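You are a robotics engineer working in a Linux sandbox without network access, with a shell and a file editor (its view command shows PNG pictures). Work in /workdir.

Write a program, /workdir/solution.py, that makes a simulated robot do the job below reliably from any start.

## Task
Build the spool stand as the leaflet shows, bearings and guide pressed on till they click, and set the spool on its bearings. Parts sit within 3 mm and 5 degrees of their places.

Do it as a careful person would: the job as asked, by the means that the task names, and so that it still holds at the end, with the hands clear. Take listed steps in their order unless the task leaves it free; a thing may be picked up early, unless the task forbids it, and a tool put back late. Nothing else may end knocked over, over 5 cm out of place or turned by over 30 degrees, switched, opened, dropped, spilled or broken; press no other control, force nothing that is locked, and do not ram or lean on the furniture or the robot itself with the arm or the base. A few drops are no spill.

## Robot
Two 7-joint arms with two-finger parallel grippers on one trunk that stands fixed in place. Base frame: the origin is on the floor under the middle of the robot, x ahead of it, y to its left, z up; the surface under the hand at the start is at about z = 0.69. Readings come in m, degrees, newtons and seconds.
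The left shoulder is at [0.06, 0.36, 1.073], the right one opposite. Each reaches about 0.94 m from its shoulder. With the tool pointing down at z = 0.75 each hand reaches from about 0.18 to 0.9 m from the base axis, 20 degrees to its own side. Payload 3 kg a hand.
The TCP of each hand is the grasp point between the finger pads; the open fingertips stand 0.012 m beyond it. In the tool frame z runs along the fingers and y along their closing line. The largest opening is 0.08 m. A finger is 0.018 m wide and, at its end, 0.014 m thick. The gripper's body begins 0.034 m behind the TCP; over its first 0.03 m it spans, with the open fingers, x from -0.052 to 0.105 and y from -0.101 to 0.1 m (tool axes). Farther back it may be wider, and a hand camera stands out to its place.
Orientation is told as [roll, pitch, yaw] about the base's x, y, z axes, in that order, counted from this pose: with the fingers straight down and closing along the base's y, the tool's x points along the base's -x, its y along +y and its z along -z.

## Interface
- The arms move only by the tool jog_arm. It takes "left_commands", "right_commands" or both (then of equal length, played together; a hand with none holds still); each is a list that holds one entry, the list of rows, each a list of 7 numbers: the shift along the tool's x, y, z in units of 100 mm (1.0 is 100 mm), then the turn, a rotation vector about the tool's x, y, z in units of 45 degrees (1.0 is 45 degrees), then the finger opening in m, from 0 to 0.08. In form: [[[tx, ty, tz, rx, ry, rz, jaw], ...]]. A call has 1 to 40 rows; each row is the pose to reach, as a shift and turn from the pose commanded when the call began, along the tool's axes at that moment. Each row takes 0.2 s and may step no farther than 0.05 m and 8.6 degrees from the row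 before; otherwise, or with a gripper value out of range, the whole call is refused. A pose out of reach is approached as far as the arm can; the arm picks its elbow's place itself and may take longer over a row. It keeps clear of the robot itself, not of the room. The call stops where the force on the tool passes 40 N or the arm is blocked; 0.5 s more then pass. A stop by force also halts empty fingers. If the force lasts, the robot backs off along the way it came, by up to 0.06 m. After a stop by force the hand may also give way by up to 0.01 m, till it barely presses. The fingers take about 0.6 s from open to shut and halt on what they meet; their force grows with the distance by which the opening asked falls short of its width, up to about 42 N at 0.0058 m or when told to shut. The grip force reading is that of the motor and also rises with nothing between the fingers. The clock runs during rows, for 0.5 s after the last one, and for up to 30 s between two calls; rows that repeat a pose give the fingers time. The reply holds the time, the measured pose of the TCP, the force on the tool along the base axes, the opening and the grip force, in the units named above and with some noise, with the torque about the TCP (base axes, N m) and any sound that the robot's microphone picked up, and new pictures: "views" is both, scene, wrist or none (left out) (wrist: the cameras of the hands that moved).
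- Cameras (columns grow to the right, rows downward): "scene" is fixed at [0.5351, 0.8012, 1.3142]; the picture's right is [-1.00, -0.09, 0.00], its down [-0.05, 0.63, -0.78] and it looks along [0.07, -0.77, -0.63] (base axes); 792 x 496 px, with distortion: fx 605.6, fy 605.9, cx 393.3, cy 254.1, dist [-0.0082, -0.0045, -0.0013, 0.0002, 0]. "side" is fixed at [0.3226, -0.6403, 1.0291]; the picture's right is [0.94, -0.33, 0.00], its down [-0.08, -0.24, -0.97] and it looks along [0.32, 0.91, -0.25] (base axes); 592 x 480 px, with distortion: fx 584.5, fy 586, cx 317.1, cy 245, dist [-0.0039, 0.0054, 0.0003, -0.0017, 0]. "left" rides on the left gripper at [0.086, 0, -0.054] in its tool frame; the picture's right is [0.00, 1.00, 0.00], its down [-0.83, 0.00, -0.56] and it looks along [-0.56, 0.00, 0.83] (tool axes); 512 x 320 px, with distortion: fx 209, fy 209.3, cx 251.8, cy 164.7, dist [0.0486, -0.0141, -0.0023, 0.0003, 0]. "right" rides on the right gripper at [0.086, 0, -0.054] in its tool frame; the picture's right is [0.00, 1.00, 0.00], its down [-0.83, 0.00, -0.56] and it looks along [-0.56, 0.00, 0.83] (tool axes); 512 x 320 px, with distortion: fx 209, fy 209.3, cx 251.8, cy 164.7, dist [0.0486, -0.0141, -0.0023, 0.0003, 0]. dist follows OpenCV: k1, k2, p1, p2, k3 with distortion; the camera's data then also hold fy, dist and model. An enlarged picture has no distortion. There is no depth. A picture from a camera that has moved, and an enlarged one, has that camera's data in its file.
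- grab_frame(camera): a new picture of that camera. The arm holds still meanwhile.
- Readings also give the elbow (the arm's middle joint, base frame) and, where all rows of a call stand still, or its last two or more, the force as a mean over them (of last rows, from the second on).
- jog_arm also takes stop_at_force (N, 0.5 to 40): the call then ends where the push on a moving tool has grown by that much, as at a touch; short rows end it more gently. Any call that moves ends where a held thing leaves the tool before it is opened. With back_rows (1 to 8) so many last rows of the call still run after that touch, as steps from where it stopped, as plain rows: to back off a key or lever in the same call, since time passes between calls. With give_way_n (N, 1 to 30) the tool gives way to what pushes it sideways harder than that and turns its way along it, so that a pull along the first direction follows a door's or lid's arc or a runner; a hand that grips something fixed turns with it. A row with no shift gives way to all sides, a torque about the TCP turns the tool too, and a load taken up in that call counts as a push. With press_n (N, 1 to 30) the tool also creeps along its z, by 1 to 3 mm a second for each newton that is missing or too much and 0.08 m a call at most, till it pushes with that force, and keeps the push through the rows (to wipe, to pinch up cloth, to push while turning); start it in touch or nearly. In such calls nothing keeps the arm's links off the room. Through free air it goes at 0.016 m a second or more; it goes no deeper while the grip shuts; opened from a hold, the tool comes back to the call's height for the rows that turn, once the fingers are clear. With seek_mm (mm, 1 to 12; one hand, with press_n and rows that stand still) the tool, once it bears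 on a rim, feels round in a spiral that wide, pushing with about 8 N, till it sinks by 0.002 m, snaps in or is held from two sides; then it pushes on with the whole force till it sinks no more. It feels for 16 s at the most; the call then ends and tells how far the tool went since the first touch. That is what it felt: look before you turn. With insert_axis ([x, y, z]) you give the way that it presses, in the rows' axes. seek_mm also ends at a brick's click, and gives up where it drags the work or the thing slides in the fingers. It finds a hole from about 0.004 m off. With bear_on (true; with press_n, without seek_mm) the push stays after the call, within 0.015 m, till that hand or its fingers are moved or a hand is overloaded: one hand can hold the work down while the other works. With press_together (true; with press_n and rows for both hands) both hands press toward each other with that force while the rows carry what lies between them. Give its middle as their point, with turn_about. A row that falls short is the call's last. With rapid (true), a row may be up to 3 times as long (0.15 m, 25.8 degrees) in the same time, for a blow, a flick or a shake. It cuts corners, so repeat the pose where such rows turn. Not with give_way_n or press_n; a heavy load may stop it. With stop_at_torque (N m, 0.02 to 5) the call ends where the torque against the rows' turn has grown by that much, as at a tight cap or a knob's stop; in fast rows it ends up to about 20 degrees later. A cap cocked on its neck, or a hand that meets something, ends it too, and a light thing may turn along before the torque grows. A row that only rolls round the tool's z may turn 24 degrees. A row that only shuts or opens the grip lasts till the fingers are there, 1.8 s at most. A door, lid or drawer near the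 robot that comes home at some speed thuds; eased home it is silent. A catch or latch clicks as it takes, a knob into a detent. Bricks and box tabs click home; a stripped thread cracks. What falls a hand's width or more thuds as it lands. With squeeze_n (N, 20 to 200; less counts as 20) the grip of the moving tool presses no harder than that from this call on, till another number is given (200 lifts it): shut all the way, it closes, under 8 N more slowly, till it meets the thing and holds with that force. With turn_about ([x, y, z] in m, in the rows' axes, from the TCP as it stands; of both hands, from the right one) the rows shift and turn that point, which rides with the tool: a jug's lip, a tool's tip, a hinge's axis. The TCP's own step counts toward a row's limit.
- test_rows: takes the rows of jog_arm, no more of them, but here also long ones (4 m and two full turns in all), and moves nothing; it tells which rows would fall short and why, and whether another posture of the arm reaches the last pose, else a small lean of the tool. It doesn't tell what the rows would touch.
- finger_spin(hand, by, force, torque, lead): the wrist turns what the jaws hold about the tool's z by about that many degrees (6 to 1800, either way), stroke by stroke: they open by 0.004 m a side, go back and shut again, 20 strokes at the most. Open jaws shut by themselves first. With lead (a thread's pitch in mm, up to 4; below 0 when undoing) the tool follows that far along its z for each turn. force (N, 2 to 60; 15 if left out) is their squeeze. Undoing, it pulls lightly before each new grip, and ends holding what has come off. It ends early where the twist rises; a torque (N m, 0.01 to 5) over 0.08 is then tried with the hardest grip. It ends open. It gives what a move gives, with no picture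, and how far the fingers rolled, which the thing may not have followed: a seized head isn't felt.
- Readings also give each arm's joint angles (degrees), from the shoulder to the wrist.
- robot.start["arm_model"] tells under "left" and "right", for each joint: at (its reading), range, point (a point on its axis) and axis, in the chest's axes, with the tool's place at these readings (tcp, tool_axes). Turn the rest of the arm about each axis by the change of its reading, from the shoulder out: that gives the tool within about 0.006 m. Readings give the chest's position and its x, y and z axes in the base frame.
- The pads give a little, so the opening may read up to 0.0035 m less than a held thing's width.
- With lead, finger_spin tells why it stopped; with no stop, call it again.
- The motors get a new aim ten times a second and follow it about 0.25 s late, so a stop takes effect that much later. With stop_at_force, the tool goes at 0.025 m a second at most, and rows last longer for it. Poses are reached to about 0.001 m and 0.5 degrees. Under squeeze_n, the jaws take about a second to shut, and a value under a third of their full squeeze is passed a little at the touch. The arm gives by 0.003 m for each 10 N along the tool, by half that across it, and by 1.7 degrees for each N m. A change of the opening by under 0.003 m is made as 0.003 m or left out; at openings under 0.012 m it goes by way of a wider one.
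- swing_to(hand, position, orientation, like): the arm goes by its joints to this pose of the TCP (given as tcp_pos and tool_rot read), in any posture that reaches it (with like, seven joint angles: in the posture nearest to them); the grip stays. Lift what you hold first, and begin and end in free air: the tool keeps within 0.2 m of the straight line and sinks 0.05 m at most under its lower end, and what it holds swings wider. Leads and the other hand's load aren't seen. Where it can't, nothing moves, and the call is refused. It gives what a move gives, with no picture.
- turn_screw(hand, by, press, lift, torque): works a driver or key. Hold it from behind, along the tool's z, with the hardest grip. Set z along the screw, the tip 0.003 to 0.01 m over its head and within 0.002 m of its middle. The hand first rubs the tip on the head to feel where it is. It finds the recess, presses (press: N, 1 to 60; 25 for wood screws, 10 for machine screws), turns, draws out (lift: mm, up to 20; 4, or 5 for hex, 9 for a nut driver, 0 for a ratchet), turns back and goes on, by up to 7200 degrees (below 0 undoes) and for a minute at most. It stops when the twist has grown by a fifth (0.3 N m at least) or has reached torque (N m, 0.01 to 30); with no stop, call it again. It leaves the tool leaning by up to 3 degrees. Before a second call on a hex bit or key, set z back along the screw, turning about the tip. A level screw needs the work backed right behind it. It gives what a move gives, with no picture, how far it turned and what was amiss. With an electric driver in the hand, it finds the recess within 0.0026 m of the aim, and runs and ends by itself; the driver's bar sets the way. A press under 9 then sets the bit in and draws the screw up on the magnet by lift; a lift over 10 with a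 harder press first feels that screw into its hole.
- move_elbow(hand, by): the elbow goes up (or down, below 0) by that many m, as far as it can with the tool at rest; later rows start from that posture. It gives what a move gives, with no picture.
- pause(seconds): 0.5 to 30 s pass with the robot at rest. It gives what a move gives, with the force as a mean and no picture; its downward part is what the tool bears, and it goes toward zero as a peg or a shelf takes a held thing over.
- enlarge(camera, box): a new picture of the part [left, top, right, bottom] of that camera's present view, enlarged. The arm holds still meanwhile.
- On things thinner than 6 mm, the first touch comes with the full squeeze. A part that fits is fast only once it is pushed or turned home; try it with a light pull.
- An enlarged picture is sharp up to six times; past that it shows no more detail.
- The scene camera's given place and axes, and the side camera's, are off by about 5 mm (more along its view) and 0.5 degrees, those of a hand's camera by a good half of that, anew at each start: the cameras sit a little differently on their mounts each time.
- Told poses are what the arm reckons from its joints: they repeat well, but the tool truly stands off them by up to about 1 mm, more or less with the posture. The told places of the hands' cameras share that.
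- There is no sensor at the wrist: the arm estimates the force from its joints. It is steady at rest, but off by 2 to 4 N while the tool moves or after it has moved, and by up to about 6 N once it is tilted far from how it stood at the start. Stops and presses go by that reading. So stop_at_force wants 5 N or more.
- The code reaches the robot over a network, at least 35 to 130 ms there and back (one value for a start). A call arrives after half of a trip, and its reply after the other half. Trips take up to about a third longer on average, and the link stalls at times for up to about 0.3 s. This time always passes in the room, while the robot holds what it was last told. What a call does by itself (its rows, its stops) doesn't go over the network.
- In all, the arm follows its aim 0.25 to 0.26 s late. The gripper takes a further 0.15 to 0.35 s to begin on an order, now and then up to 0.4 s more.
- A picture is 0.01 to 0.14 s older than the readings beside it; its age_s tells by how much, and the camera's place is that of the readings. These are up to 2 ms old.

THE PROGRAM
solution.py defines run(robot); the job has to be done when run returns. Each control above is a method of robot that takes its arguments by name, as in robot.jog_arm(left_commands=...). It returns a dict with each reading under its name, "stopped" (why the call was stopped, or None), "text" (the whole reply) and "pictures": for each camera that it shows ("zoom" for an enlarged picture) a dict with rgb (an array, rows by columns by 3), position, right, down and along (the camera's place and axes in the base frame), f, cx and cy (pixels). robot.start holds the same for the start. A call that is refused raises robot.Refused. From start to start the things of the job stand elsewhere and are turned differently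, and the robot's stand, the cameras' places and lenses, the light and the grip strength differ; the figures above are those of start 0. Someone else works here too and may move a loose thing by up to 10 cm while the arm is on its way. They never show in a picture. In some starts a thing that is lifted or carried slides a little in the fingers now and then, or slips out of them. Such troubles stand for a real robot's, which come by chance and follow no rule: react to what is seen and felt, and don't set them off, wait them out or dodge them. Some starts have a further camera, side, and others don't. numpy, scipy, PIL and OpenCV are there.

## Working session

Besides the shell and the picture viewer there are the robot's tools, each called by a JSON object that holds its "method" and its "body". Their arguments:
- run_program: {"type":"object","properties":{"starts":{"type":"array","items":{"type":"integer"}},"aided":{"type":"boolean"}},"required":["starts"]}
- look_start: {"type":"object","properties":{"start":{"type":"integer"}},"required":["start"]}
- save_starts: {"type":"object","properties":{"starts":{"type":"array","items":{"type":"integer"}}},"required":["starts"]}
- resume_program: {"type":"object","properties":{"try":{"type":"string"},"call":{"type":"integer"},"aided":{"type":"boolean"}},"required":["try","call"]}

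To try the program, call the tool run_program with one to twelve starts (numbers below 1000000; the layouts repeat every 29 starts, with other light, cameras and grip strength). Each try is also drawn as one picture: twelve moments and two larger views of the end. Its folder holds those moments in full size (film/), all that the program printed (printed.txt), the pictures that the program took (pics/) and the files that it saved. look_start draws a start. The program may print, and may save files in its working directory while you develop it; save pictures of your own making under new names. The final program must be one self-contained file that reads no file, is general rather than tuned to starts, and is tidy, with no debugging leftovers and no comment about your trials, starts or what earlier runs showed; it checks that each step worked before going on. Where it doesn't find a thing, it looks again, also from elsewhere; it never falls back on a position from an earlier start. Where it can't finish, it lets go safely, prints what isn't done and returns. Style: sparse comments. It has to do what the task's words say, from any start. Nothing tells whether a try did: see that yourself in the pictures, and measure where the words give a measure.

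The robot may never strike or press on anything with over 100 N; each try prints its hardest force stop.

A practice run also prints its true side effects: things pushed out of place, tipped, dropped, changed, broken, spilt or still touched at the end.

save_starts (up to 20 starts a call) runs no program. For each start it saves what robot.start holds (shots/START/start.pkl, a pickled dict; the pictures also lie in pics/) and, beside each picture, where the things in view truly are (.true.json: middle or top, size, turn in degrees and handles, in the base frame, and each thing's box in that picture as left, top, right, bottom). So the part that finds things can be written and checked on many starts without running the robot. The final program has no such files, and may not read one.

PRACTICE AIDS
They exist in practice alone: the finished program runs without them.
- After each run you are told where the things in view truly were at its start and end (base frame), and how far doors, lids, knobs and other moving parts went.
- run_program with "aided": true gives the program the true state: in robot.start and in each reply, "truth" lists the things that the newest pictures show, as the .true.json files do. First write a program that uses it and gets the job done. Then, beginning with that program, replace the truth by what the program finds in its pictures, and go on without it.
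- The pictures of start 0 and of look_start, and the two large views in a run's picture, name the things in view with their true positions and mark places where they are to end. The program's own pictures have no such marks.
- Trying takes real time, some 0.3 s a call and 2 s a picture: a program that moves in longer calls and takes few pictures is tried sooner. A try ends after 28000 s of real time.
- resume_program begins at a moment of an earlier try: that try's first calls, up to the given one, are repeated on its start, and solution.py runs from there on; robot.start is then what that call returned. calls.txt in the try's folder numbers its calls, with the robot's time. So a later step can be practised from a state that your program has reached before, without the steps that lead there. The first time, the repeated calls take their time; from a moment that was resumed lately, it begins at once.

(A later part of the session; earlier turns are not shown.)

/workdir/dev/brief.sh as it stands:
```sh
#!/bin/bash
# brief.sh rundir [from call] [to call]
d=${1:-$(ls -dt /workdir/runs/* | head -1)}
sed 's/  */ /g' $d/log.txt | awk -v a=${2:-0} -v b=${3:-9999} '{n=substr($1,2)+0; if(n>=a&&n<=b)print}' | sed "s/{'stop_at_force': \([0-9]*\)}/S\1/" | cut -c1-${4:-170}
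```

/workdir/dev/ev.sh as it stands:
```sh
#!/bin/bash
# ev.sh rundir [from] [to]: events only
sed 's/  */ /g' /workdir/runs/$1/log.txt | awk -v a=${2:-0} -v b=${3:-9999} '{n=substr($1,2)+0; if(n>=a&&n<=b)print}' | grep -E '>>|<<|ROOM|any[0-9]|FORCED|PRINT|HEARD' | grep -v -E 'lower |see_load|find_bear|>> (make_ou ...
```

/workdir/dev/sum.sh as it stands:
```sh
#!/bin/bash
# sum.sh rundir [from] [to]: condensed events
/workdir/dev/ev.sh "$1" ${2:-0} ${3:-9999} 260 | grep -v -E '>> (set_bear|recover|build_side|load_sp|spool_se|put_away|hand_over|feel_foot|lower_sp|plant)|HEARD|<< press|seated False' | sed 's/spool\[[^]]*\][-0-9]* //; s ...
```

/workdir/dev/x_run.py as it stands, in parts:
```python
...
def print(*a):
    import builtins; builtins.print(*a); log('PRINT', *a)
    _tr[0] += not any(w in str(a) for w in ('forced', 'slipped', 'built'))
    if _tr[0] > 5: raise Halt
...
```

```bash
cd /workdir; cat src/d_room.py; cat dev/hooks.py | head -150; cat dev/x_drop.py dev/x_run.py dev/res.sh
```

```text
# ---------------------------------------------------------------- what the hands have to keep off

def block(x0, x1, y0, y1, z0, z1, step=0.007):
    spans = ((x0, x1), (y0, y1), (z0, z1))
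    points = np.array(list(itertools.product(*(np.linspace(a, b, int((b - a) / step) + 2) for a, b in spans))))
    return points[np.isclose(points[:, :, None], spans).any((1, 2))]


def drum(radius, z0, z1, step=0.007):
    points = block(-radius, radius, -radius, radius, z0, z1, step)
    points[:, :2] *= np.minimum(1, radius / (np.linalg.norm(points[:, :2], axis=1, keepdims=True) + 1e-9))
    return points


def frame_cloud(filled):
    """A frame's points, with a bearing on those of its pins that are filled."""
    plate = [FRAME.points(np.eye(4))[::2], block(-0.05, 0.05, 0.006, 0.014, -0.004, 0.004, 0.01)]
    return np.concatenate(plate + [drum(0.011 if full else 0.004, 0.005, 0.015) + pin for pin, full in zip(PINS, filled)])


SAG = 0.008  # allowance for a load that slides down in the fingers
PEGS, PINS = (-0.106, -0.053, 0, 0.053, 0.106), [np.array([x, PIN_Y, 0]) for x in (-PIN_X, PIN_X)]
CLOUDS = {
    "base": block(-0.084, 0.084, -0.043, 0.043, -BASE_HEIGHT, 0, 0.009),
    "frame": frame_cloud((True, True)),
    "bearing": drum(0.011, -0.007, 0),
    "board": np.concatenate([block(-0.128, 0.128, -0.02, 0.02, -0.004, 0, 0.009), [(x, 0, 0.014) for x in PEGS]]),
    "guide": np.concatenate([block(-0.005, 0.005, -0.005, 0.005, 0, 0.056), block(-0.005, 0.005, -0.011, 0.011, 0.056, 0.078)]),
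    "spool": put(turn("x", 90), drum(0.07, -0.023, 0.023, 0.01)),
    "toppled spool": drum(0.07, -0.023, 0.023, 0.01),
    "cradle": block(-0.05, 0.05, -0.03, 0.03, 0, 0.018, 0.009),
    "leaflet": block(0, 0, -0.23, 0.23, 0, 0.3, 0.012),
    "next table": block(-0.04, 0.5, -0.14, -0.01, 0.052, 0.052, 0.012),
}


class Thing:
    """A thing at a pose, with the parts that are built onto it (at poses in its own axes).

    Unless it is askew, it is known to rest level at its first height."""

    def __init__(self, kind, at, askew=False):
        self.kind, self.at, self.askew, self.parts = kind, at, askew, []
        self.height, self.points = at[2, 3], CLOUDS[kind]

    @property
    def place(self):
        return self.at[:3, 3]

    @property
    def level(self):
        return self.at if self.askew else flat(*self.place[:2], self.height, bearing_of(self.at[:3, 0]))

    @property
    def cloud(self):
        return put(self.at, np.concatenate([self.points] + [part.cloud for part in self.parts]))


def hand_boxes(jaw, solid):
    """Boxes (low corner, high corner) round the gripper's body, its camera and, last, the fingers; solid fills their gap."""
    boxes = [((-0.022, -0.104, -0.05), (0.022, 0.104, -0.034)), ((-0.032, -0.104, -0.105), (0.032, 0.104, -0.05)),
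             ((-0.052, -0.018, -0.08), (0, 0.018, -0.036)), ((0, -0.024, -0.092), (0.107, 0.024, -0.036)),
             ((-0.034, -0.1, -0.14), (0.034, 0, -0.105))]
    for inner, outer, z0, z1 in ((0, 0.015, -0.008, 0.012), (0.002, 0.022, -0.021, -0.008), (0.006, 0.029, -0.034, -0.021)):
        inner, outer = 0 if solid else jaw / 2 + inner, jaw / 2 + outer
        boxes += [((-0.01, inner, z0), (0.01, outer, z1)), ((-0.01, -outer, z0), (0.01, -inner, z1))]
    return np.array(boxes)


def inset(outline, points):
    """How far points lie inside a convex outline."""
    return -(np.asarray(points)[..., :2] @ outline.equations[:, :2].T + outline.equations[:, 2]).max(-1)


class Room:
    def __init__(self):
        self.things, self.top = [], None

    def all(self, *kinds):
        return [thing for thing in self.things if thing.kind in kinds]

    def one(self, kind):
        if not self.all(kind):
            raise Trouble(f"no {kind} is in sight")
        return self.all(kind)[0]

    def tree(self, skip=()):
        """The points of all things but these, and but what they rest on."""
        points = np.concatenate([t.cloud for t in self.things if t not in skip] + [[(9.0, 9.0, 9.0)]])
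        return cKDTree(points[points[:, 2] > min((t.cloud[:, 2].min() + 0.003 * (1 + t.askew) for t in skip), default=0)])

    def distance(self, points, things):
        """Level distance from points to the nearest of these things."""
        cloud = np.concatenate([thing.cloud for thing in things] + [[(9.0, 9.0, 9.0)]])
        return cKDTree(cloud[:, :2]).query(np.asarray(points)[..., :2])[0]

    def clearance(self, arm, poses, jaw, skip=(), passing=False, limit=0.02):
        """For each tool pose, the gap (up to limit) between the things and the arm with its load; -1 out of reach."""
        poses, tree, boxes = np.array(poses).reshape(-1, 4, 4), self.tree(skip), hand_boxes(jaw, passing)
        _, joints, room = arm.solve(poses, any_roll=passing)
        middle, half = boxes.mean(1), (boxes[:, 1] - boxes[:, 0]) / 2
        load, gaps = arm.load.cloud if arm.load else None, np.full(len(poses), -1.0)
        for k in np.flatnonzero(room > 0):
            at, (elbow, wrist) = poses[k], joints[k, 3:5]
            balls = np.array([put(at, (0, 0, -0.125)), put(at, (0, 0, -0.2)), wrist, 0.8 * wrist + 0.2 * elbow])
            gap = (tree.query(balls, distance_upper_bound=0.11)[0] - (0.05, 0.065, 0.085, 0.07)).min()
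            near = put(inv(at), tree.data[tree.query_ball_point(put(at, (0, 0, -0.045)), 0.145 + limit)])
            near = near[near[:, 2] < 0.012 + limit]
            if len(near):
                gap = min(gap, np.linalg.norm((abs(near[:, None] - middle) - half).clip(0), axis=2).min())
            if arm.load:
                gap = min(gap, tree.query(put(at, load) - UP * SAG * passing, distance_upper_bound=limit)[0].min())
            height = put(at, middle)[:, 2] - half @ abs(at[2, :3]) - TABLE
            gaps[k] = min(gap, height[:-6].min(), limit) if height[-6:].min() > -0.002 else 0
        return gaps


# ---- development hooks
import pickle, time as _time
np.set_printoptions(precision=2, suppress=True, linewidth=200)
_log = open('log.txt', 'w'); _n = [0]; _calls=[0]
def log(*a):
    __import__('builtins').print(f'[{_calls[0]}]', *a, file=_log); _log.flush()
def P(p):
    return f'{np.round(p[:3,3]*1000,2)} rpy{np.round(Rotation.from_matrix(p[:3,:3]).as_euler("xyz",degrees=True),2)}'
_fit = fit
def fit(picture, shape, guess, slack, reach, *a, **k):
    pictures = [picture]
    at, share = _fit(picture, shape, guess, slack, reach, *a, **k)
    _n[0] += 1
    for j, p in enumerate(pictures):
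        im = p.rgb[:, :, ::-1].clip(0, 255).astype(np.uint8).copy()
        pt = shape.seen_from(put(inv(at), p.camera[:3, 3]))[0]
        for u in p.project(put(at, pt)):
            if abs(u).max() < 5000: cv2.circle(im, tuple(np.round(u).astype(int)), 1, (0, 255, 0), -1)
        cv2.putText(im, f'{share:.2f}', (440, 15), 0, 0.5, (0, 255, 255))
        cv2.imwrite(f'fit{_n[0]:03d}_{j}.jpg', im)
    d = untwist(inv(guess) @ at)
    log(f'fit{_n[0]}', shape.colour, f'share {share:.2f}', P(at), 'moved', d[:3] * 1000, np.degrees(d[3:]))
    pickle.dump(([dict(vars(p), rgb=p.rgb.clip(0,255).astype(np.uint8)) for p in pictures], guess, slack, reach, at), open(f'fit{_n[0]:03d}.pkl', 'wb'))
    return at, share
class Spy:
    def __init__(s, robot): s.robot, s.start, s.Refused = robot, robot.start, robot.Refused; s.truth = list(robot.start.get('truth', []))
    def __getattr__(s, name):
        def call(**k):
            r = getattr(s.robot, name)(**k); _calls[0] += 1
            if r.get('truth'): s.truth = r['truth']
            if name not in ('enlarge', 'grab_frame', 'test_rows'):
                h = k.get('hand') or ('left' if 'left_commands' in k else 'right')
                extra = [l for l in r['text'].split('\n') if not l.startswith(('time', 'left_', 'right_', 'chest','stops so far')) and 'joints allow' not in l]
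                log('   ', name[:3], h[0], f"t={r['time']}", np.array(r[h + '_tcp_pos']) * 1000, np.array(r[h + '_tool_rot']), 'F', np.array(r[h + '_ft_force']), 'w', r[h + '_gripper_width'], 'q', np.array(r[h + '_joint angles']).astype(int)[[2, 3, 6]], *(['HEARD', {a: b for a, b in r.items() if 'heard' in a or 'sound' in a}] if 'heard' in r['text'] else []),
                    {a: b for a, b in k.items() if 'commands' not in a} or '', ' | '.join(extra).replace('the force on the tool changed by as much as was asked; the commanded pose now lies on the row\'s line, as far along as the tool got','touch')[:300])
            return r
        return call
def truth(robot, name):
    return [t for t in robot.start['truth'] if name in t['name']]
def tframe(t):
    return flat(*t['centre'][:2], 0.694, t['yaw']) @ shift(0, -0.025, 0)
def tool(point, yaw, lean=0):
    return flat(*point, yaw) @ turn('y', lean) @ DOWN
def snap(arm, name, points=None, margin=0.01):
    p = arm.photo(points, margin); cv2.imwrite(name + '.png', p.rgb[:, :, ::-1].clip(0, 255).astype(np.uint8)); return p
def settle(arm, target, tol=0.15 * MM):
    for _ in range(5):
        e = target[:3, 3] - arm.pose[:3, 3]
        if np.linalg.norm(e) < tol: break
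        arm.move(shift(*e) @ arm.aim)
def resumed(robot, n):
    robot = Spy(robot); s = pickle.load(open(f'/workdir/shots/{n}/start.pkl', 'rb'))
    robot.start = {**s, **{k: v for k, v in robot.start.items() if k != 'pictures'}}
    return robot

_near = fit_near
def fit_near(picture, shape, guess, slack, reach, others):
    global fit
    at, share = fit(picture, shape, guess, slack, reach)
    if share < 0.72:
        keep, fit = fit, _fit
        far, more = _near(picture, shape, guess, slack, reach, others); fit = keep
        if more > share + 0.01: log('<< near', round(share, 2), round(more, 2), np.round(apart(guess, far), 3)); fit(picture, shape, far, slack, reach / 4); return far, more
    return at, share
def _traced(cls, name):
    f = getattr(cls, name)
    def g(self, *a, **k):
        log('>>', name, *[getattr(x, 'kind', getattr(x, 'name', '')) or (x if isinstance(x, (int, float)) else '') for x in a])
        if name in _SAVE: save_state(self)
        try: r = f(self, *a, **k)
        except Trouble as e: log('!!', name, e); raise
        if name in ('look_round',): log('ROOM', *[f'{t.kind}{np.round(t.place*1000).astype(int)}{bearing_of(t.at[:3,0]):.0f}' + (f'/tilt{tilt_of(t.at):.0f}' if t.askew else '') for t in self.room.things if t.kind not in ('cradle','leaflet','board') and abs(t.height-PEG_LEVEL)>1e-6])
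        if name == 'make_out': log('<< make_out', a[0].kind, P(a[0].at), a[0].askew, f'tilt {tilt_of(a[0].at):.0f}')
        if name == 'spool_seated' and self.room.all('spool'): log('<< seated', r, P(inv(self.base.level @ shift(SLOT_X, 0, SPOOL_HEIGHT)) @ self.room.one('spool').at))
        if name in ('press', 'lower', 'insert'): log('<<', name, round(float(r) * 1000, 2))
        return r
    setattr(cls, name, g)
for _name in 'raise_spool stand_spool nudge check_pins look_round move_aside put_away make_out place_base fit_bearings fetch_bearing set_bearing insert build_side plant_guide load_spool press lower pick hand_over set_down see_load recover feel_foot find_bearings fetch_frame pass_frame_back spool_seated lower_spool'.split(): _traced(Job, _name)
_SAVE = 'move_aside place_base fit_bearings set_bearing build_side plant_guide load_spool hand_over recover feel_foot insert look_round'.split()
_gaps = bearing_gaps
def bearing_gaps(*a):
    r = _gaps(*a); log('<< gaps', [x if x is None else round(float(x) * 1000, 2) for x in r]); return r
_quiet = [False]
_any = any_pose
def any_pose(picture, kind):
    global fit
    keep, fit = fit, _fit
    t = _time.time(); at, share = _any(picture, kind); fit = keep
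    _n[0] += 1; log(f'any{_n[0]}', kind, f'share {share:.2f} {_time.time()-t:.1f}s')
    pickle.dump(([dict(vars(picture), rgb=picture.rgb.clip(0,255).astype(np.uint8))], kind, None, None, at), open(f'any{_n[0]:03d}.pkl', 'wb'))
    im = picture.rgb[:, :, ::-1].clip(0, 255).astype(np.uint8).copy(); im[picture.hidden > 0] //= 2
    if at is not None:
        for u in picture.project(put(at, SHAPES[kind].seen_from(put(inv(at), picture.camera[:3, 3]))[0])): cv2.circle(im, tuple(np.round(u).astype(int)), 1, (0, 255, 0), -1)
    cv2.putText(im, f'{share:.2f}', (440, 15), 0, 0.5, (0, 255, 255)); cv2.imwrite(f'any{_n[0]:03d}.jpg', im)
    return at, share
def _dump(t): return t and (t.kind, t.at, t.askew, t.height)
def _undump(d):
    if d: t = Thing(*d[:3]); t.height = d[3]; return t
def save_state(j):
    pics = {a.name: dict(j.left.robot.start['pictures'][a.name], rgb=None) for a in j.arms}
    pickle.dump(dict(pics=pics, top=j.room.top, fitted=j.fitted, taken=j.spool_taken, things=[_dump(t) for t in j.room.things], built={k: _dump(t) for k, t in j.built.items()}, readings={k: v for k, v in j.left.readings.items() if k not in ('pictures', 'truth')},
        arms=[dict(mount=a.mount, white=a.white, aim=a.aim, jaw=a.jaw, held=getattr(a, 'held', 0), load=_dump(a.load)) for a in j.arms]), open(f'state{_calls[0]:03d}.pkl', 'wb'))
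def restore(robot, run, call):
    st = pickle.load(open(f'/workdir/runs/{run}/state{call:03d}.pkl', 'rb')); robot = Spy(robot); _calls[0] = call
    robot.start = {**st['readings'], **robot.start, 'pictures': {k: dict(p, rgb=np.zeros((320, 512, 3))) for k, p in st['pics'].items()}}
    j = Job(robot); j.troubled = True; j.spool_taken = st.get("taken", "guide" in st["built"]); j.room.top, j.fitted = st["top"], st["fitted"]; j.room.things = [_undump(t) for t in st['things']]; j.built.update({k: _undump(t) for k, t in st['built'].items()})
    for b in j.room.all('base'): b.parts = j.built.values()
    for a, d in zip(j.arms, st['arms']): a.__dict__.update(d, load=_undump(d['load']))
    if j.right.load and j.right.load.kind == 'frame': j.passed = j.right.load
    return j
_play = Arm.play
def play(self, path, **o):
    r = _play(self, path, **o)
    d = self.pose[:3, 3] - self.aim[:3, 3]
    if np.linalg.norm(d) > 0.0015: log('      off', np.round(d * 1000, 1), round(apart(self.aim, self.pose)[1], 1))
    return r
Arm.play = play
def _once(name):
    f = globals()[name]
    def g(picture, *a):
        global fit
        if fit is _fit: return f(picture, *a)
        keep, fit = fit, _fit
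        try: at, share = f(picture, *a)
        finally: fit = keep
        _n[0] += 1; log(f'fit{_n[0]}', name, f'share {share:.2f}', P(at), f'tilt {tilt_of(at):.0f}')
        im = picture.rgb[:, :, ::-1].clip(0, 255).astype(np.uint8).copy()
        for u in picture.project((FLANGE if 'flange' in name else BEARING).points(at)):
            if abs(u).max() < 5000: cv2.circle(im, tuple(np.round(u).astype(int)), 1, (0, 255, 0), -1)
        cv2.putText(im, f'{share:.2f}', (440, 15), 0, 0.5, (0, 255, 255)); cv2.imwrite(f'fit{_n[0]:03d}_0.jpg', im)
        pickle.dump(([dict(vars(picture), rgb=picture.rgb.clip(0,255).astype(np.uint8))], a, None, None, at), open(f'fit{_n[0]:03d}.pkl', 'wb'))
        return at, share
    globals()[name] = g
_once('fit_flange'); _once('fit_bearing'); _once('any_bearing')

# forced drops (practice only): DROPS[kind] = (how many, most rows after the grip)
_rng = np.random.default_rng(int(_time.time()))
_left = {k: v[0] for k, v in DROPS.items()}; _rows = {}
_take = Arm.take
def take(self, kind, *a):
    _take(self, kind, *a)
    if not _rows.get('kind') == kind or _rows['n'] is None:
        _rows.update(kind=kind, n=int(_rng.integers(3, DROPS[kind][1])) if _left.get(kind, 0) > 0 and _rng.random() < DROPS[kind][2] else None)
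Arm.take = take
_play2 = Arm.play
def play2(self, path, **o):
    if self.load and _rows.get('n') is not None and self.load.kind == _rows['kind']:
        if _rows['n'] < len(path):
            n, kind = max(1, _rows['n']), self.load.kind; _rows['n'] = None; _left[kind] -= 1
            path = path[:n + 4][-999:]; head, path = path[:max(0, len(path) - 20)], path[max(0, len(path) - 20):]
            if head: _play2(self, head)
            back = inv(self.aim); steps = [untwist(back @ p) for p in path]
            rows = [[*map(float, s[:3] * 10), *map(float, np.degrees(s[3:]) / 45), 0.0 if k < len(steps) - 4 else min(0.08, self.held + 0.016)] for k, s in enumerate(steps)]
            rows[-1][6] = min(0.08, self.held + 0.016)
            reply = self.robot.jog_arm(**{self.name + '_commands': [rows + rows[-1:] * 3]}); self.readings.update(reply)
            self.aim, self.load, self.jaw = (self.pose if reply['stopped'] else path[-1]), None, rows[-1][6]
            log('FORCED DROP', kind, P(self.pose))
            raise Trouble(f'forced drop of the {kind}')
        _rows['n'] -= len(path)
    return _play2(self, path, **o)
Arm.play = play2
_lg = Job.let_go
def _let_go(self, *a): _rows['n'] = None; return _lg(self, *a)
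Job.let_go = _let_go
TRIES = 14

class Halt(Exception): pass
_tr=[0]
def print(*a):
    import builtins; builtins.print(*a); log('PRINT', *a)
    _tr[0] += not any(w in str(a) for w in ('forced', 'slipped', 'built'))
    if _tr[0] > 5: raise Halt
def run(robot):
    try: Job(Spy(robot)).work()
    except Halt: pass
#!/bin/bash
# res.sh run call firststep laststep+1 'DROPS dict'
echo "RES = ('$1', $2, $3, $4); DROPS = ${5:-{\}}" > /tmp/drops.py; /workdir/dev/mk.sh dev/hooks.py /tmp/drops.py dev/x_drop.py dev/x_run.py dev/x_res.py
```

```bash
cd /workdir; for d in runs/070_start10[1-6] runs/072_start12[5-9]; do echo $d; grep -A3 ">> pass_frame_back" $d/log.txt | grep " jog r" | cut -c1-230; done; python3 -c "
import pickle;s=pickle.load(open('shots/0/start.pkl','rb'));print(s['arm_model']['right']['range'])"
```

```text
runs/070_start101
[121]     jog r t=297.3 [687.8 182.  873.6] [ 30.6  34.9 -54. ] F [-1.8 -0.6 -0.9] w 0.0078 q [ 5 73 54]  
[218]     jog r t=532.4 [687.6 183.3 874.4] [ 30.8  34.7 -53.9] F [-2.1 -0.2 -1.2] w 0.0078 q [ 3 72 54]  
runs/070_start102
[200]     jog r t=493.7 [687.2 183.9 876.9] [ 30.3  35.  -54.1] F [ 1.2 -0.8 -2.3] w 0.0076 q [ 7 73 56]  
[359]     jog r t=874.7 [691.8 181.1 874.7] [ 30.8 -34.8  33.4] F [ 1.6 -0.3 -1.3] w 0.0076 q [ 14  73 -48]  
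runs/070_start103
[194]     jog r t=483.3 [691.7 181.8 874.6] [ 30.4 -34.5  34. ] F [-0.1 -0.3 -0.3] w 0.0077 q [ 18  73 -45]  
[290]     jog r t=711.9 [687.9 182.5 873.8] [ 30.4  35.2 -54.5] F [-0.4 -0.6 -2.8] w 0.0077 q [11 73 57]  
runs/070_start104
[227]     jog r t=565.5 [692.9 182.3 875.1] [ 31.2 -34.4  33.1] F [-1.7 -1.8 -0.8] w 0.0077 q [ 19  73 -44]  
[385]     jog r t=964.5 [687.7 182.5 874.2] [ 30.9  35.1 -53.6] F [-1.2 -1.5 -0.3] w 0.0077 q [10 73 56]  
runs/070_start105
[127]     jog r t=295.9 [692.5 182.7 876. ] [ 30.8 -34.7  34. ] F [ 1.5  1.2 -1.5] w 0.0077 q [ 17  73 -46]  
[128]     jog r t=297.1 [691.2 181.9 874.6] [ 30.8 -34.7  33.6] F [ 0.7  1.5 -0.7] w 0.0077 q [ 16  73 -47]  
[227]     jog r t=527.4 [691.5 181.9 873.8] [ 30.9 -34.9  34.1] F [-0.2  0.8 -1.4] w 0.0077 q [ 27  74 -41]  
runs/070_start106
[127]     jog r t=309.3 [687.7 183.1 874.6] [ 30.8  35.  -54. ] F [ 0.3 -1.8 -1.1] w 0.0078 q [ 3 72 54]  
[225]     jog r t=539.4 [693.9 181.9 875.3] [ 30.4 -34.8  33.8] F [ 0.4 -0.2  0.2] w 0.0078 q [ 10  72 -49]  
runs/072_start125
[250]     jog r t=599.0 [692.4 182.  874.4] [ 30.8 -34.9  33.7] F [-1.   2.6 -0.5] w 0.0076 q [ 24  74 -42]  
[344]     jog r t=821.1 [687.6 182.1 874.3] [ 31.1  34.9 -53.6] F [-1.9  3.2 -1.2] w 0.0076 q [12 73 56]  
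runs/072_start126
[159]     jog r t=369.1 [692.  182.1 875.9] [ 30.9 -34.6  33.7] F [ 0.1  1.3 -1.8] w 0.0076 q [ 18  73 -45]  
[252]     jog r t=592.6 [689.  183.2 875.2] [ 30.6  34.7 -54.1] F [ 1.5  0.6 -3.9] w 0.0076 q [11 73 57]  
runs/072_start127
[208]     jog r t=510.7 [688.6 182.2 874.8] [ 30.7  34.5 -53.5] F [ 0.3  1.  -0.4] w 0.0076 q [ 4 72 54]  
[384]     jog r t=924.0 [688.  182.8 874.9] [ 30.9  35.1 -53.8] F [ 1.2  1.2 -0.5] w 0.0076 q [10 73 56]  
runs/072_start128
[390]     jog r t=991.7 [686.6 182.3 874.8] [ 31.   35.5 -53.6] F [-0.6  0.7  2. ] w 0.0078 q [ 9 73 54]  
[556]     jog r t=1406.5 [688.4 182.7 874.6] [-29.9 -35.3 124.7] F [ 0.2 -0.5  1.2] w 0.0078 q [  27   75 -111]  
[785]     jog r t=1980.2 [693.  181.5 874.9] [ 30.  -34.6  34.6] F [-0.7  0.1  1. ] w 0.0078 q [ 26  74 -40]  
runs/072_start129
[190]     jog r t=469.3 [687.8 182.4 874.8] [ 30.5  35.  -54.2] F [-2.4 -0.3  0.2] w 0.0077 q [ 7 73 55]  
[289]     jog r t=711.5 [691.8 181.4 874.9] [ 31.  -34.5  34. ] F [-2.2  0.5 -1.8] w 0.0077 q [ 13  72 -48]  
[401]     jog r t=979.7 [692.3 182.1 873.7] [ 30.  -34.8  34.1] F [-2.9 -1.6 -0.5] w 0.0077 q [ 26  74 -39]  
[[-164.0, 164.0], [-99.0, 99.0], [-164.0, 164.0], [6.0, 174.0], [-164.0, 164.0], [-33.0, 179.0], [-209.0, 119.0]]
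```

```bash
cd /workdir; dev/sum.sh 072_start127 | tail -32; echo; dev/sum.sh 072_start128 | tail -50; echo; dev/sum.sh 072_start131 | tail -16; grep -h "slipped" runs/0[5-7]*/printed.txt | sort | uniq -c; ls -d runs/0[5-7]* | wc -l
```

```text
[438] ROOM base[687 304 706]-85 guide[865 265 694]-85/tilt89 next table[ 552 -200 690]0
[438] >> move_aside guide
[438] >> pick left guide 0.036 
[453] any163 guide share 0.65 9.8s
[453] << make_out guide [726.09 607.45 701. ] [ 46.02 20.26 -66.11] True tilt 49
[453] >> move_aside guide
[453] >> pick left guide 0.036 
[456] PRINT the guide: the guide is not where it was
[471] any175 guide share 0.53 7.0s
[471] << make_out guide [690.09 582.19 686.74] [ 0.57 -0.72 150.01] False tilt 1
[471] ROOM base[687 304 706]-85 guide[690 582 687]150 next table[ 552 -200 690]0
[471] >> pick left guide 0.034 
[483] << near 0.65 0.87 [0.02 5.42]
[491] << insert 1.1
[502] << insert 7.6
[505] >> pick left spool 0.08 
[515] << near 0.24 0.97 [0.03 2.37]
[515] PRINT the spool: the spool has slid out to the fingertips
[516] FORCED DROP spool [819.7 301.8 881.4] [-179.9 -4.9 -85.2]
[516] PRINT the spool: forced drop of the spool
[527] ROOM spool[696 226 760]-95/tilt0 base[687 301 706]-84 next table[ 552 -200 690]0
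[527] >> pick left spool 0.08 
[529] PRINT the spool: the spool is not where it was
[539] ROOM spool[685 220 760]-89/tilt0 base[687 301 706]-84 next table[ 552 -200 690]0
[539] >> pick left spool 0.08 
[541] PRINT the spool: the spool is not where it was
[552] ROOM spool[687 215 760]-99/tilt0 base[687 301 706]-84 next table[ 552 -200 690]0
[552] >> pick left spool 0.08 
[554] PRINT the spool: the spool is not where it was
[566] ROOM spool[687 219 760]-84/tilt0 base[687 301 706]-84 next table[ 552 -200 690]0
[566] >> pick left spool 0.08 
[568] PRINT the spool: the spool is not where it was

[873] >> move_aside guide
[873] >> pick left guide 0.036 
[873] >> nudge guide
[887] any294 guide share 0.89 6.4s
[887] << make_out guide [700.95 -13.01 693.31] [-40.93 79.45 -7.32] True tilt 82
[887] >> move_aside guide
[887] >> pick left guide 0.036 
[887] >> nudge guide
[895] any295 guide share 0.91 10.1s
[895] << make_out guide [685.63 -17.94 693.79] [68.59 86.18 75.65] True tilt 89
[895] >> pick left guide 0.034 
[895] PRINT the guide: the left hand has no room there
[906] << near 0.1 0.69 [ 0.03 13.83]
[909] any307 guide share 0.94 8.7s
[909] << make_out guide [686.06 -20.45 695.54] [-92.45 88.36 -85.15] True tilt 90
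[909] ROOM base[694 154 706]94 guide[686 -20 696]-85/tilt90 next table[ 556 -248 690]0
[909] >> move_aside guide
[909] >> pick left guide 0.036 
[909] >> nudge guide
[909] >> pick left spool 0.08 
[916] FORCED DROP spool [720.1 10.3 841. ] [ 174.8 25. -167.6]
[916] PRINT the guide: forced drop of the spool
[933] any315 guide share 0.61 5.9s
[933] << make_out guide [750.4 85.63 729.55] [-115.34 -11.3 -71.06] True tilt 115
[933] ROOM toppled spool[766 18 713]0/tilt0 base[692 154 706]94 guide[750 86 730]-71/tilt115 next table[ 556 -248 690]0
[933] >> move_aside guide
[933] >> pick left guide 0.036 
[933] >> nudge guide
[933] PRINT the guide: there is no getting at the guide
[948] any322 guide share 0.60 5.4s
[948] << make_out guide [757.91 89.33 736.37] [-126.07 -10.22 -71.29] True tilt 125
[948] ROOM toppled spool[764 2 713]0/tilt0 base[693 154 706]94 guide[758 89 736]-71/tilt125 next table[ 556 -248 690]0
[948] >> move_aside guide
[948] >> pick left guide 0.036 
[948] >> nudge guide
[948] PRINT the guide: there is no getting at the guide
[963] any329 guide share 0.65 7.8s
[963] << make_out guide [828.92 102.66 681.09] [-54.48 8.34 107.49] True tilt 55
[963] ROOM toppled spool[760 6 713]0/tilt0 base[692 153 706]94 guide[829 103 681]107/tilt55 next table[ 556 -248 690]0
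[963] >> move_aside guide
[963] >> pick left guide 0.036 
[963] >> nudge guide
[963] PRINT the guide: there is no getting at the guide
[978] any336 guide share 0.80 5.4s
[978] << make_out guide [822.28 102.6 693.69] [-106.06 -88.97 124.34] True tilt 90
[978] ROOM toppled spool[765 -9 713]0/tilt0 base[694 154 706]94 guide[822 103 694]124/tilt90 next table[ 556 -248 690]0
[978] >> move_aside guide
[978] >> pick left guide 0.036 
[978] >> nudge guide
[978] PRINT the guide: there is no getting at the guide

[502] << insert 8.5
[505] >> pick right spool 0.08 
[516] FORCED DROP spool [660.9 44.7 930.7] [179.9 49.9 -90.1]
[516] PRINT the spool: forced drop of the spool
[531] ROOM base[735 249 706]-159 next table[ 552 -348 690]0
[531] PRINT the spool: no spool is in sight
[539] ROOM base[735 249 706]-159 next table[ 552 -348 690]0
[539] PRINT the spool: no spool is in sight
[547] ROOM base[735 249 706]-159 next table[ 552 -348 690]0
[547] PRINT the spool: no spool is in sight
[556] ROOM base[735 249 706]-159 next table[ 552 -348 690]0
[556] PRINT the spool: no spool is in sight
[564] ROOM base[735 249 706]-159 next table[ 552 -348 690]0
[564] PRINT the spool: no spool is in sight
[574] ROOM base[735 249 706]-159 next table[ 552 -348 690]0
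[574] PRINT the spool: no spool is in sight
     15 the first frame: the bearing slipped out of the left hand
     31 the first frame: the frame slipped out of the left hand
      6 the guide: the guide slipped out of the left hand
     20 the second frame: the bearing slipped out of the left hand
     13 the second frame: the frame slipped out of the left hand
      3 the spool: the spool slipped out of the left hand
      2 the spool: the spool slipped out of the right hand
109
```

```bash
cd /workdir; cat src/e_survey.py
```

```text
# ---------------------------------------------------------------- the overview

AREA = grid(0.32, 0.64, 0, step=0.004) + (0.72, 0.18, TABLE)
LEAFLET_LEAN = 27
BOARD_HEIGHT, BEARING_HEIGHT, ON_PEG, CRADLED = 0.004, 0.007, 0.015, 0.076
PEG_LEVEL = TABLE + BOARD_HEIGHT + ON_PEG


def footprint(outline, gap):
    """Points inside a flat outline, and points round it at this gap."""
    points = grid(0.16, 0.16, 0, step=0.003)
    contour = (np.array(outline) / MM).astype(np.float32)
    depth = np.array([cv2.pointPolygonTest(contour, tuple(p[:2] / MM), True) for p in points]) * MM
    return tuple(p[np.linspace(0, len(p) - 1, 60).astype(int)]
                 for p in (points[(depth > 0.002) & (depth < 0.014)], points[abs(depth + gap) < 0.0015]))


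def white_point(picture):
    uv = picture.project(grid(0.1, 0.25, 0, step=0.005) + (0.72, 0.25, TABLE))
    colours = picture.sample(uv)[picture.shows(uv)]
    colour = np.median(colours[colours.min(1) >= np.median(colours.min(1))], 0)
    return colour / colour.mean()


class Survey:
    """Finds the things roughly in one overview from each hand. What is found is hidden from later searches."""

    def __init__(self, pictures):
        self.pictures, self.light, self.grey, self.bare = pictures, [], [], []
        for picture in pictures:
            rgb, uv = picture.rgb, picture.project(AREA)
            light = rgb.mean(-1) / np.percentile(picture.sample(uv)[picture.shows(uv)].mean(-1), 70)
            colour = np.ptp(rgb, axis=-1) / (rgb.max(-1) + 1)
            green = (rgb[..., 1] - rgb[..., ::2].max(-1)) / (rgb[..., 1] + 1)
            shade = 1 - light / (cv2.morphologyEx(light, cv2.MORPH_CLOSE, np.ones((35, 35))) + 0.01)
            self.light.append(light)
            self.grey.append(((shade - 0.12) / 0.15).clip(0, 1) * (colour < 0.4) * (light > 0.2))
            self.bare.append(((light > 0.55) & (shade < 0.15) & (colour < 0.16) & (green < 0.03)).astype(np.float32))
        patch = (self.look(self.bare, AREA) > 0.4).reshape(len(np.unique(AREA[:, 0])), -1).astype(np.uint8)
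        _, labels, stats, _ = cv2.connectedComponentsWithStats(cv2.morphologyEx(patch, cv2.MORPH_OPEN, np.ones((3, 3))))
        spots = AREA[labels.ravel() == 1 + stats[1:, cv2.CC_STAT_AREA].argmax(), :2]
        self.area = AREA[inset(ConvexHull(spots), AREA) > -0.01]
        # Farther back, the next table's leaflet blends with the top; the near part shows the true edge.
        self.top = ConvexHull(spots[spots[:, 1] >= spots[spots[:, 0] < spots[:, 0].min() + 0.16, 1].min()])

    def colour(self, name):
        return [((tint(p.rgb, name) - 0.3) / 0.35).clip(0, 1) for p in self.pictures]

    def look(self, fields, points):
        total, count = 0.0, 0
        for picture, field in zip(self.pictures, fields):
            uv = picture.project(points)
            shown = picture.shows(uv)
            total, count = total + shown * picture.sample(uv, field), count + shown
        return total / np.maximum(count, 1)

    def hide(self, thing):
        for picture in self.pictures:
            picture.hide(thing.cloud)
        return thing

    def search(self, fields, height, inside, outside, yaws, spacing=1, others=None):
        """The score and pose at which the fields cover most inside points, and (the others) fewest outside ones."""
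        seeds = self.area + UP * height
        seeds = seeds[self.look(fields, seeds) > 0.4][::spacing]
        best = (0.0, None)
        for yaw in yaws if len(seeds) else ():
            score = self.look(fields, seeds[:, None] + put(turn("z", yaw), inside)).mean(1)
            hopeful = np.argsort(-score)[:100]
            score = score[hopeful] - self.look(others or fields, seeds[hopeful, None] + put(turn("z", yaw), outside)).mean(1)
            if score.max() > best[0]:
                best = (score.max(), flat(*seeds[hopeful[score.argmax()]], yaw))
        return best

    def sharpen(self, kind, *guesses):
        thing = Thing(kind, guesses[0])
        fits = [fit(p, SHAPES[kind], guess, (0.007, 0.007, 0, 0, 0, 4), 0.01) for p in self.pictures for guess in guesses]
        thing.at = max(fits, key=lambda f: f[1])[0]
        return thing

    def spool(self, heights, last_seen):
        """An upright spool with its middle at one of these heights; a finger may hide much of it."""
        def arc(radius, offsets, angles):
            return np.array([(radius * np.sin(a), y, radius * np.cos(a) - 0.064) for y in offsets for a in np.radians(angles)])

        inside = arc(0.064, (-0.012, 0, 0.012), range(-110, 21, 10))
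        outside = np.concatenate([arc(0.07, (-0.027, 0.027), range(-100, 21, 15)),
                                  arc(0.076, (-0.012, 0, 0.012), (-130, -120, 35, 45))])
        found = [self.search(self.colour("purple"), height + 0.064, inside, outside, range(-90, 90, 4)) for height in heights]
        score, at = max(found, key=lambda f: f[0])
        return [self.sharpen("spool", raised(at, -0.064), *(spool.at for spool in last_seen))] if score > 0.4 else []

    def toppled_spool(self):
        """A lying spool shows only an arc of its winding, on the side toward a camera."""
        arcs = []
        for picture, purple in zip(self.pictures, self.colour("purple")):
            uv = picture.project(self.area + UP * 0.023)
            winding = picture.shows(uv) & (picture.sample(uv, cv2.erode(purple, None)) > 0.4)
            arcs.append((self.area[winding], picture.camera[:3, 3]))
        arc, eye = max(arcs, key=lambda found: len(found[0]))
        if len(arc) < 5:
            return []
        near = np.median(arc, 0) + UP * 0.023
        return [self.hide(Thing("toppled spool", shift(*near + 0.055 * heading(bearing_of(near - eye))), askew=True))]

    def leaflet(self):
        """Found by the fine dark line along its foot."""
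        lines = []
        for light in self.light:
            ridge = cv2.morphologyEx(np.log(cv2.blur(light, (3, 1)) + 0.03), cv2.MORPH_BLACKHAT, np.ones((7, 1)))
            lines.append((ridge / 0.05).clip(0, 1) * (light > 0.5))
        foot = grid(0, 0.21, 0, step=0.007)
        score, at = self.search(lines, 0, foot, foot - 0.012 * X, range(-25, 26), 3)
        return [self.hide(Thing("leaflet", at @ turn("y", LEAFLET_LEAN)))] if score > 0.3 else []

    def base(self):
        score, at = self.search(self.colour("blue"), 0.009, *footprint(BASE_OUTLINE, 0.012), range(0, 180, 5), 3)
        if score < 0.3:
            return []
        at = raised(at, BASE_HEIGHT - 0.009)
        return [self.sharpen("base", at, at @ FLIP)]

    def patch(self, kind):
        """Where a part's colour shows, whatever its pose."""
        score, at = self.search(self.colour(SHAPES[kind].colour), 0.012, grid(0.012, 0.012, 0, step=0.004), UP[None], [0])
        return [self.hide(Thing(kind, at @ shift(*-CLOUDS[kind].mean(0)), askew=True))] if score > 0.2 else []

    def frames(self, count):
        found, marks = [], footprint(FRAME_OUTLINE - (0, 0.01), 0.009)
        for _ in range(count):
            score, at = self.search(self.colour("orange"), PLATE / 2, *marks, range(0, 360, 6))
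            found += [self.hide(self.sharpen("frame", at @ shift(0, -0.01, 0)))] if score > 0.4 else self.patch("frame")
        return found

    def board(self):
        marks = footprint(box(-0.128, 0.128, -0.02, 0.02), 0.008)
        score, at = self.search(self.grey, BOARD_HEIGHT, *marks, range(-180, 0, 2), 2, [1 - bare for bare in self.bare])
        return [Thing("board", at)] if score > 0.3 else []

    def guide(self, yaw):
        post = np.array([(0, 0, z) for z in np.arange(-0.045, 0.008, 0.003)])
        score, at = self.search(self.colour("teal"), EYE, post, np.array([(0, 0, 0.03), (0, 0, -0.08)]), [yaw])
        return [Thing("guide", at @ shift(0, 0, BOARD_HEIGHT - EYE))] if score > 0.6 else self.patch("guide")


def any_pose(picture, kind):
    """The pose of a part that may have fallen anyhow, and the share of its edges that agree."""
    shape, random = SHAPES[kind], np.random.default_rng(0)
    coloured = cv2.blur(tint(picture.rgb, shape.colour), (3, 3)) > 0.5
    mask = cv2.morphologyEx((coloured & (picture.hidden == 0)).astype(np.uint8), cv2.MORPH_OPEN, np.ones((5, 5)))
    if mask.sum() < 200:
        return None, 0.0
    far = 0.012 * picture.f / (picture.camera[2, 3] - TABLE)
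    mask = cv2.morphologyEx(mask, cv2.MORPH_CLOSE, cv2.getStructuringElement(cv2.MORPH_ELLIPSE, (int(far) * 3 // 2 | 1,) * 2))
    rim = max(cv2.findContours(mask, cv2.RETR_EXTERNAL, cv2.CHAIN_APPROX_NONE)[0], key=cv2.contourArea)
    mask = cv2.fillPoly(0 * mask, [rim], 1)
    rim = rim[np.linspace(0, len(rim) - 1, 60).astype(int), 0].astype(np.float32)
    off = cv2.distanceTransform(1 - (mask | picture.hidden), cv2.DIST_L2, 3)
    points = shape.points(np.eye(4))
    middle = points.mean(0)
    points = (points - middle)[np.linspace(0, len(points) - 1, 110).astype(int)]
    centre = np.argwhere(mask).mean(0)[::-1]

    def costs(turns, places):
        world = np.einsum("nij,pj->npi", turns.as_matrix(), points) + places[:, None]
        uv = picture.project(world).astype(np.float32)
        missed = np.sqrt(sum((uv[:, :, None, k] - rim[:, k]) ** 2 for k in range(2)).min(1))
        aloft = (abs(world[..., 2].min(1) - TABLE - 0.008) - 0.01).clip(0)
        return (picture.sample(uv, off).clip(0, far).mean(1) + missed.clip(0, far).mean(1)) / far + 20 * aloft

    def settle(turns, freedom):
        heights = TABLE + 0.008 * freedom[2] - (turns.as_matrix()[:, 2] @ points.T).min(1)
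        places = picture.on_level(centre, heights[:, None])
        best = np.argsort(costs(turns, places))[:20]
        for spread in np.geomspace(1, 0.15, 12):
            again = np.repeat(best, 25)
            noise = random.normal(size=(len(again), 6)) * freedom * spread * (np.arange(len(again)) % 25 > 0)[:, None]
            turns, places = Rotation.from_rotvec(noise[:, 3:] * 0.15) * turns[again], places[again] + noise[:, :3] * 0.005
            cost = costs(turns, places).reshape(-1, 25)
            best = (np.arange(len(cost)) * 25 + cost.argmin(1))[np.argsort(cost.min(1))]
        return [pose(turns[k].as_matrix(), places[k]) @ shift(*-middle) for k in best[:6]]

    square = [Rotation.from_euler("z", yaw, degrees=True) * Rotation.create_group("O") for yaw in range(0, 90, 9)]
    guesses = []
    for turns, freedom in ((Rotation.concatenate(square), (1, 1, 0, 0, 0, 1)), (Rotation.random(3000, random), (1,) * 6)):
        for axis in range(3):
            guesses += settle(turns[abs(turns.as_matrix()[:, 2]).argmax(1) == axis], np.array(freedom))
    fits = [fit(picture, shape, guess, (0.006, 0.006, 0.006, 8, 8, 8), 0.004) for guess in guesses]
    return max(fits, key=lambda f: f[1] - costs(Rotation.from_matrix([f[0][:3, :3]]), put(f[0], [middle]))[0])
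```

```bash
cd /workdir; dev/brief.sh runs/072_start127 516 545 200 | grep -v "jog\|mov " ; ls runs/072_start127/film; tail -5 runs/072_start127/printed.txt; ls runs/072_start127/pics | tail -12
```

```text
[516] FORCED DROP spool [819.7 301.8 881.4] rpy[-179.9 -4.9 -85.2]
[516] !! recover forced drop of the spool
[516] PRINT the spool: forced drop of the spool
[516] >> recover False
[517] off [ 1.6 -0.3 0.2] 0.2
[518] off [1.2 0.2 1. ] 0.3
[520] >> look_round
[525] fit185 purple share 0.15 [686.74 219.56 760. ] rpy[ 0. 0. -85.38] moved [ 0.44 -5.26 0. ] [0. 0. 4.62]
[525] fit186 purple share 0.15 [695.78 225.7 760. ] rpy[ 0. 0. -94.91] moved [-5.7 3.78 0. ] [ 0. 0. -4.91]
[525] fit187 blue share 0.47 [686.28 300.13 706. ] rpy[ 0. 0. 95.58] moved [-0.42 -6.27 0. ] [0. 0. 0.58]
[525] fit188 blue share 0.48 [686.27 300.19 706. ] rpy[ 0. 0. -84.41] moved [0.35 6.26 0. ] [0. 0. 0.59]
[525] fit189 blue share 0.49 [688.32 298.2 706. ] rpy[ 0. 0. 95.36] moved [-2.52 -8.13 0. ] [0. 0. 0.36]
[525] fit190 blue share 0.48 [688.27 298.25 706. ] rpy[ 0. 0. -84.7] moved [2.47 8.09 0. ] [0. 0. 0.3]
[526] fit191 blue share 0.41 [687.14 300.95 706. ] rpy[ 0. 0. -84.42] moved [-2.84 -0.91 0. ] [0. 0. 0.22]
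[527] ROOM spool[696 226 760]-95/tilt0 base[687 301 706]-84 next table[ 552 -200 690]0
[527] >> load_spool
[527] >> spool_seated
[527] << seated False [ 87.73 1.28 -33. ] rpy[ 0. 0. -10.49]
[527] >> pick left spool 0.08 
[529] fit192 purple share 0.19 [696.85 228.48 761.41] rpy[ 4.18 0.22 -93.97] moved [-2.86 0.83 1.41] [4.18 0.26 0.93]
[529] !! pick the spool is not where it was
[529] !! load_spool the spool is not where it was
[529] PRINT the spool: the spool is not where it was
[529] >> recover 
[533] >> look_round
[537] fit193 purple share 0.15 [685.23 220.2 760. ] rpy[ 0. 0. -89.2] moved [-0.2 -6.77 0. ] [0. 0. 0.8]
[537] fit194 purple share 0.10 [697.05 227.73 760. ] rpy[ 0. 0. -98.81] moved [-2.13 1.09 0. ] [ 0. 0. -3.89]
[537] fit195 purple share 0.11 [690.59 219.5 760. ] rpy[ 0. 0. -97.83] moved [ 0.5 -1.41 0. ] [ 0. 0. -7.83]
[537] fit196 purple share 0.13 [688. 223.7 760. ] rpy[ 0. 0. -97.92] moved [ 2.66 -7.58 0. ] [ 0. 0. -3.]
[537] fit197 blue share 0.45 [685.96 300. 706. ] rpy[ 0. 0. 95.68] moved [ 3.47 -6.28 0. ] [0. 0. 0.68]
[537] fit198 blue share 0.45 [685.96 299.97 706. ] rpy[ 0. 0. -84.32] moved [-3.44 6.29 0. ] [0. 0. 0.68]
[537] fit199 blue share 0.46 [688.61 298.32 706. ] rpy[ 0. 0. 95.22] moved [ 1.56 -8.78 0. ] [0. 0. 0.22]
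[537] fit200 blue share 0.48 [688.61 298.25 706. ] rpy[ 0. 0. -84.77] moved [-1.49 8.77 0. ] [0. 0. 0.23]
[538] fit201 blue share 0.38 [687.05 301.22 706. ] rpy[ 0. 0. -84.42] moved [-3.1 -1.28 0. ] [0. 0. 0.35]
[539] ROOM spool[685 220 760]-89/tilt0 base[687 301 706]-84 next table[ 552 -200 690]0
[539] >> load_spool
[539] >> spool_seated
[539] << seated False [ 92.47 -9.68 -33. ] rpy[ 0. 0. -4.78]
[539] >> pick left spool 0.08 
[541] fit202 purple share 0.12 [686.34 226.13 763.38] rpy[ 2.35 -0.1 -89.71] moved [-5.92 1.19 3.38] [ 2.35 -0.11 -0.51]
[541] !! pick the spool is not where it was
[541] !! load_spool the spool is not where it was
[541] PRINT the spool: the spool is not where it was
[541] >> recover 
[545] >> look_round
00_0s.png
01_40s.png
02_82s.png
03_130s.png
04_199s.png
05_287s.png
06_465s.png
07_657s.png
08_860s.png
09_1019s.png
10_1197s.png
11_1399s.png
the spool: forced drop of the spool
the spool: the spool is not where it was
the spool: the spool is not where it was
the spool: the spool is not where it was
the spool: the spool is not where it was
608_zoom.json
608_zoom.png
611_zoom.json
611_zoom.png
619_zoom.json
619_zoom.png
620_zoom.json
620_zoom.png
621_zoom.json
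621_zoom.png
625_zoom.json
625_zoom.png
```

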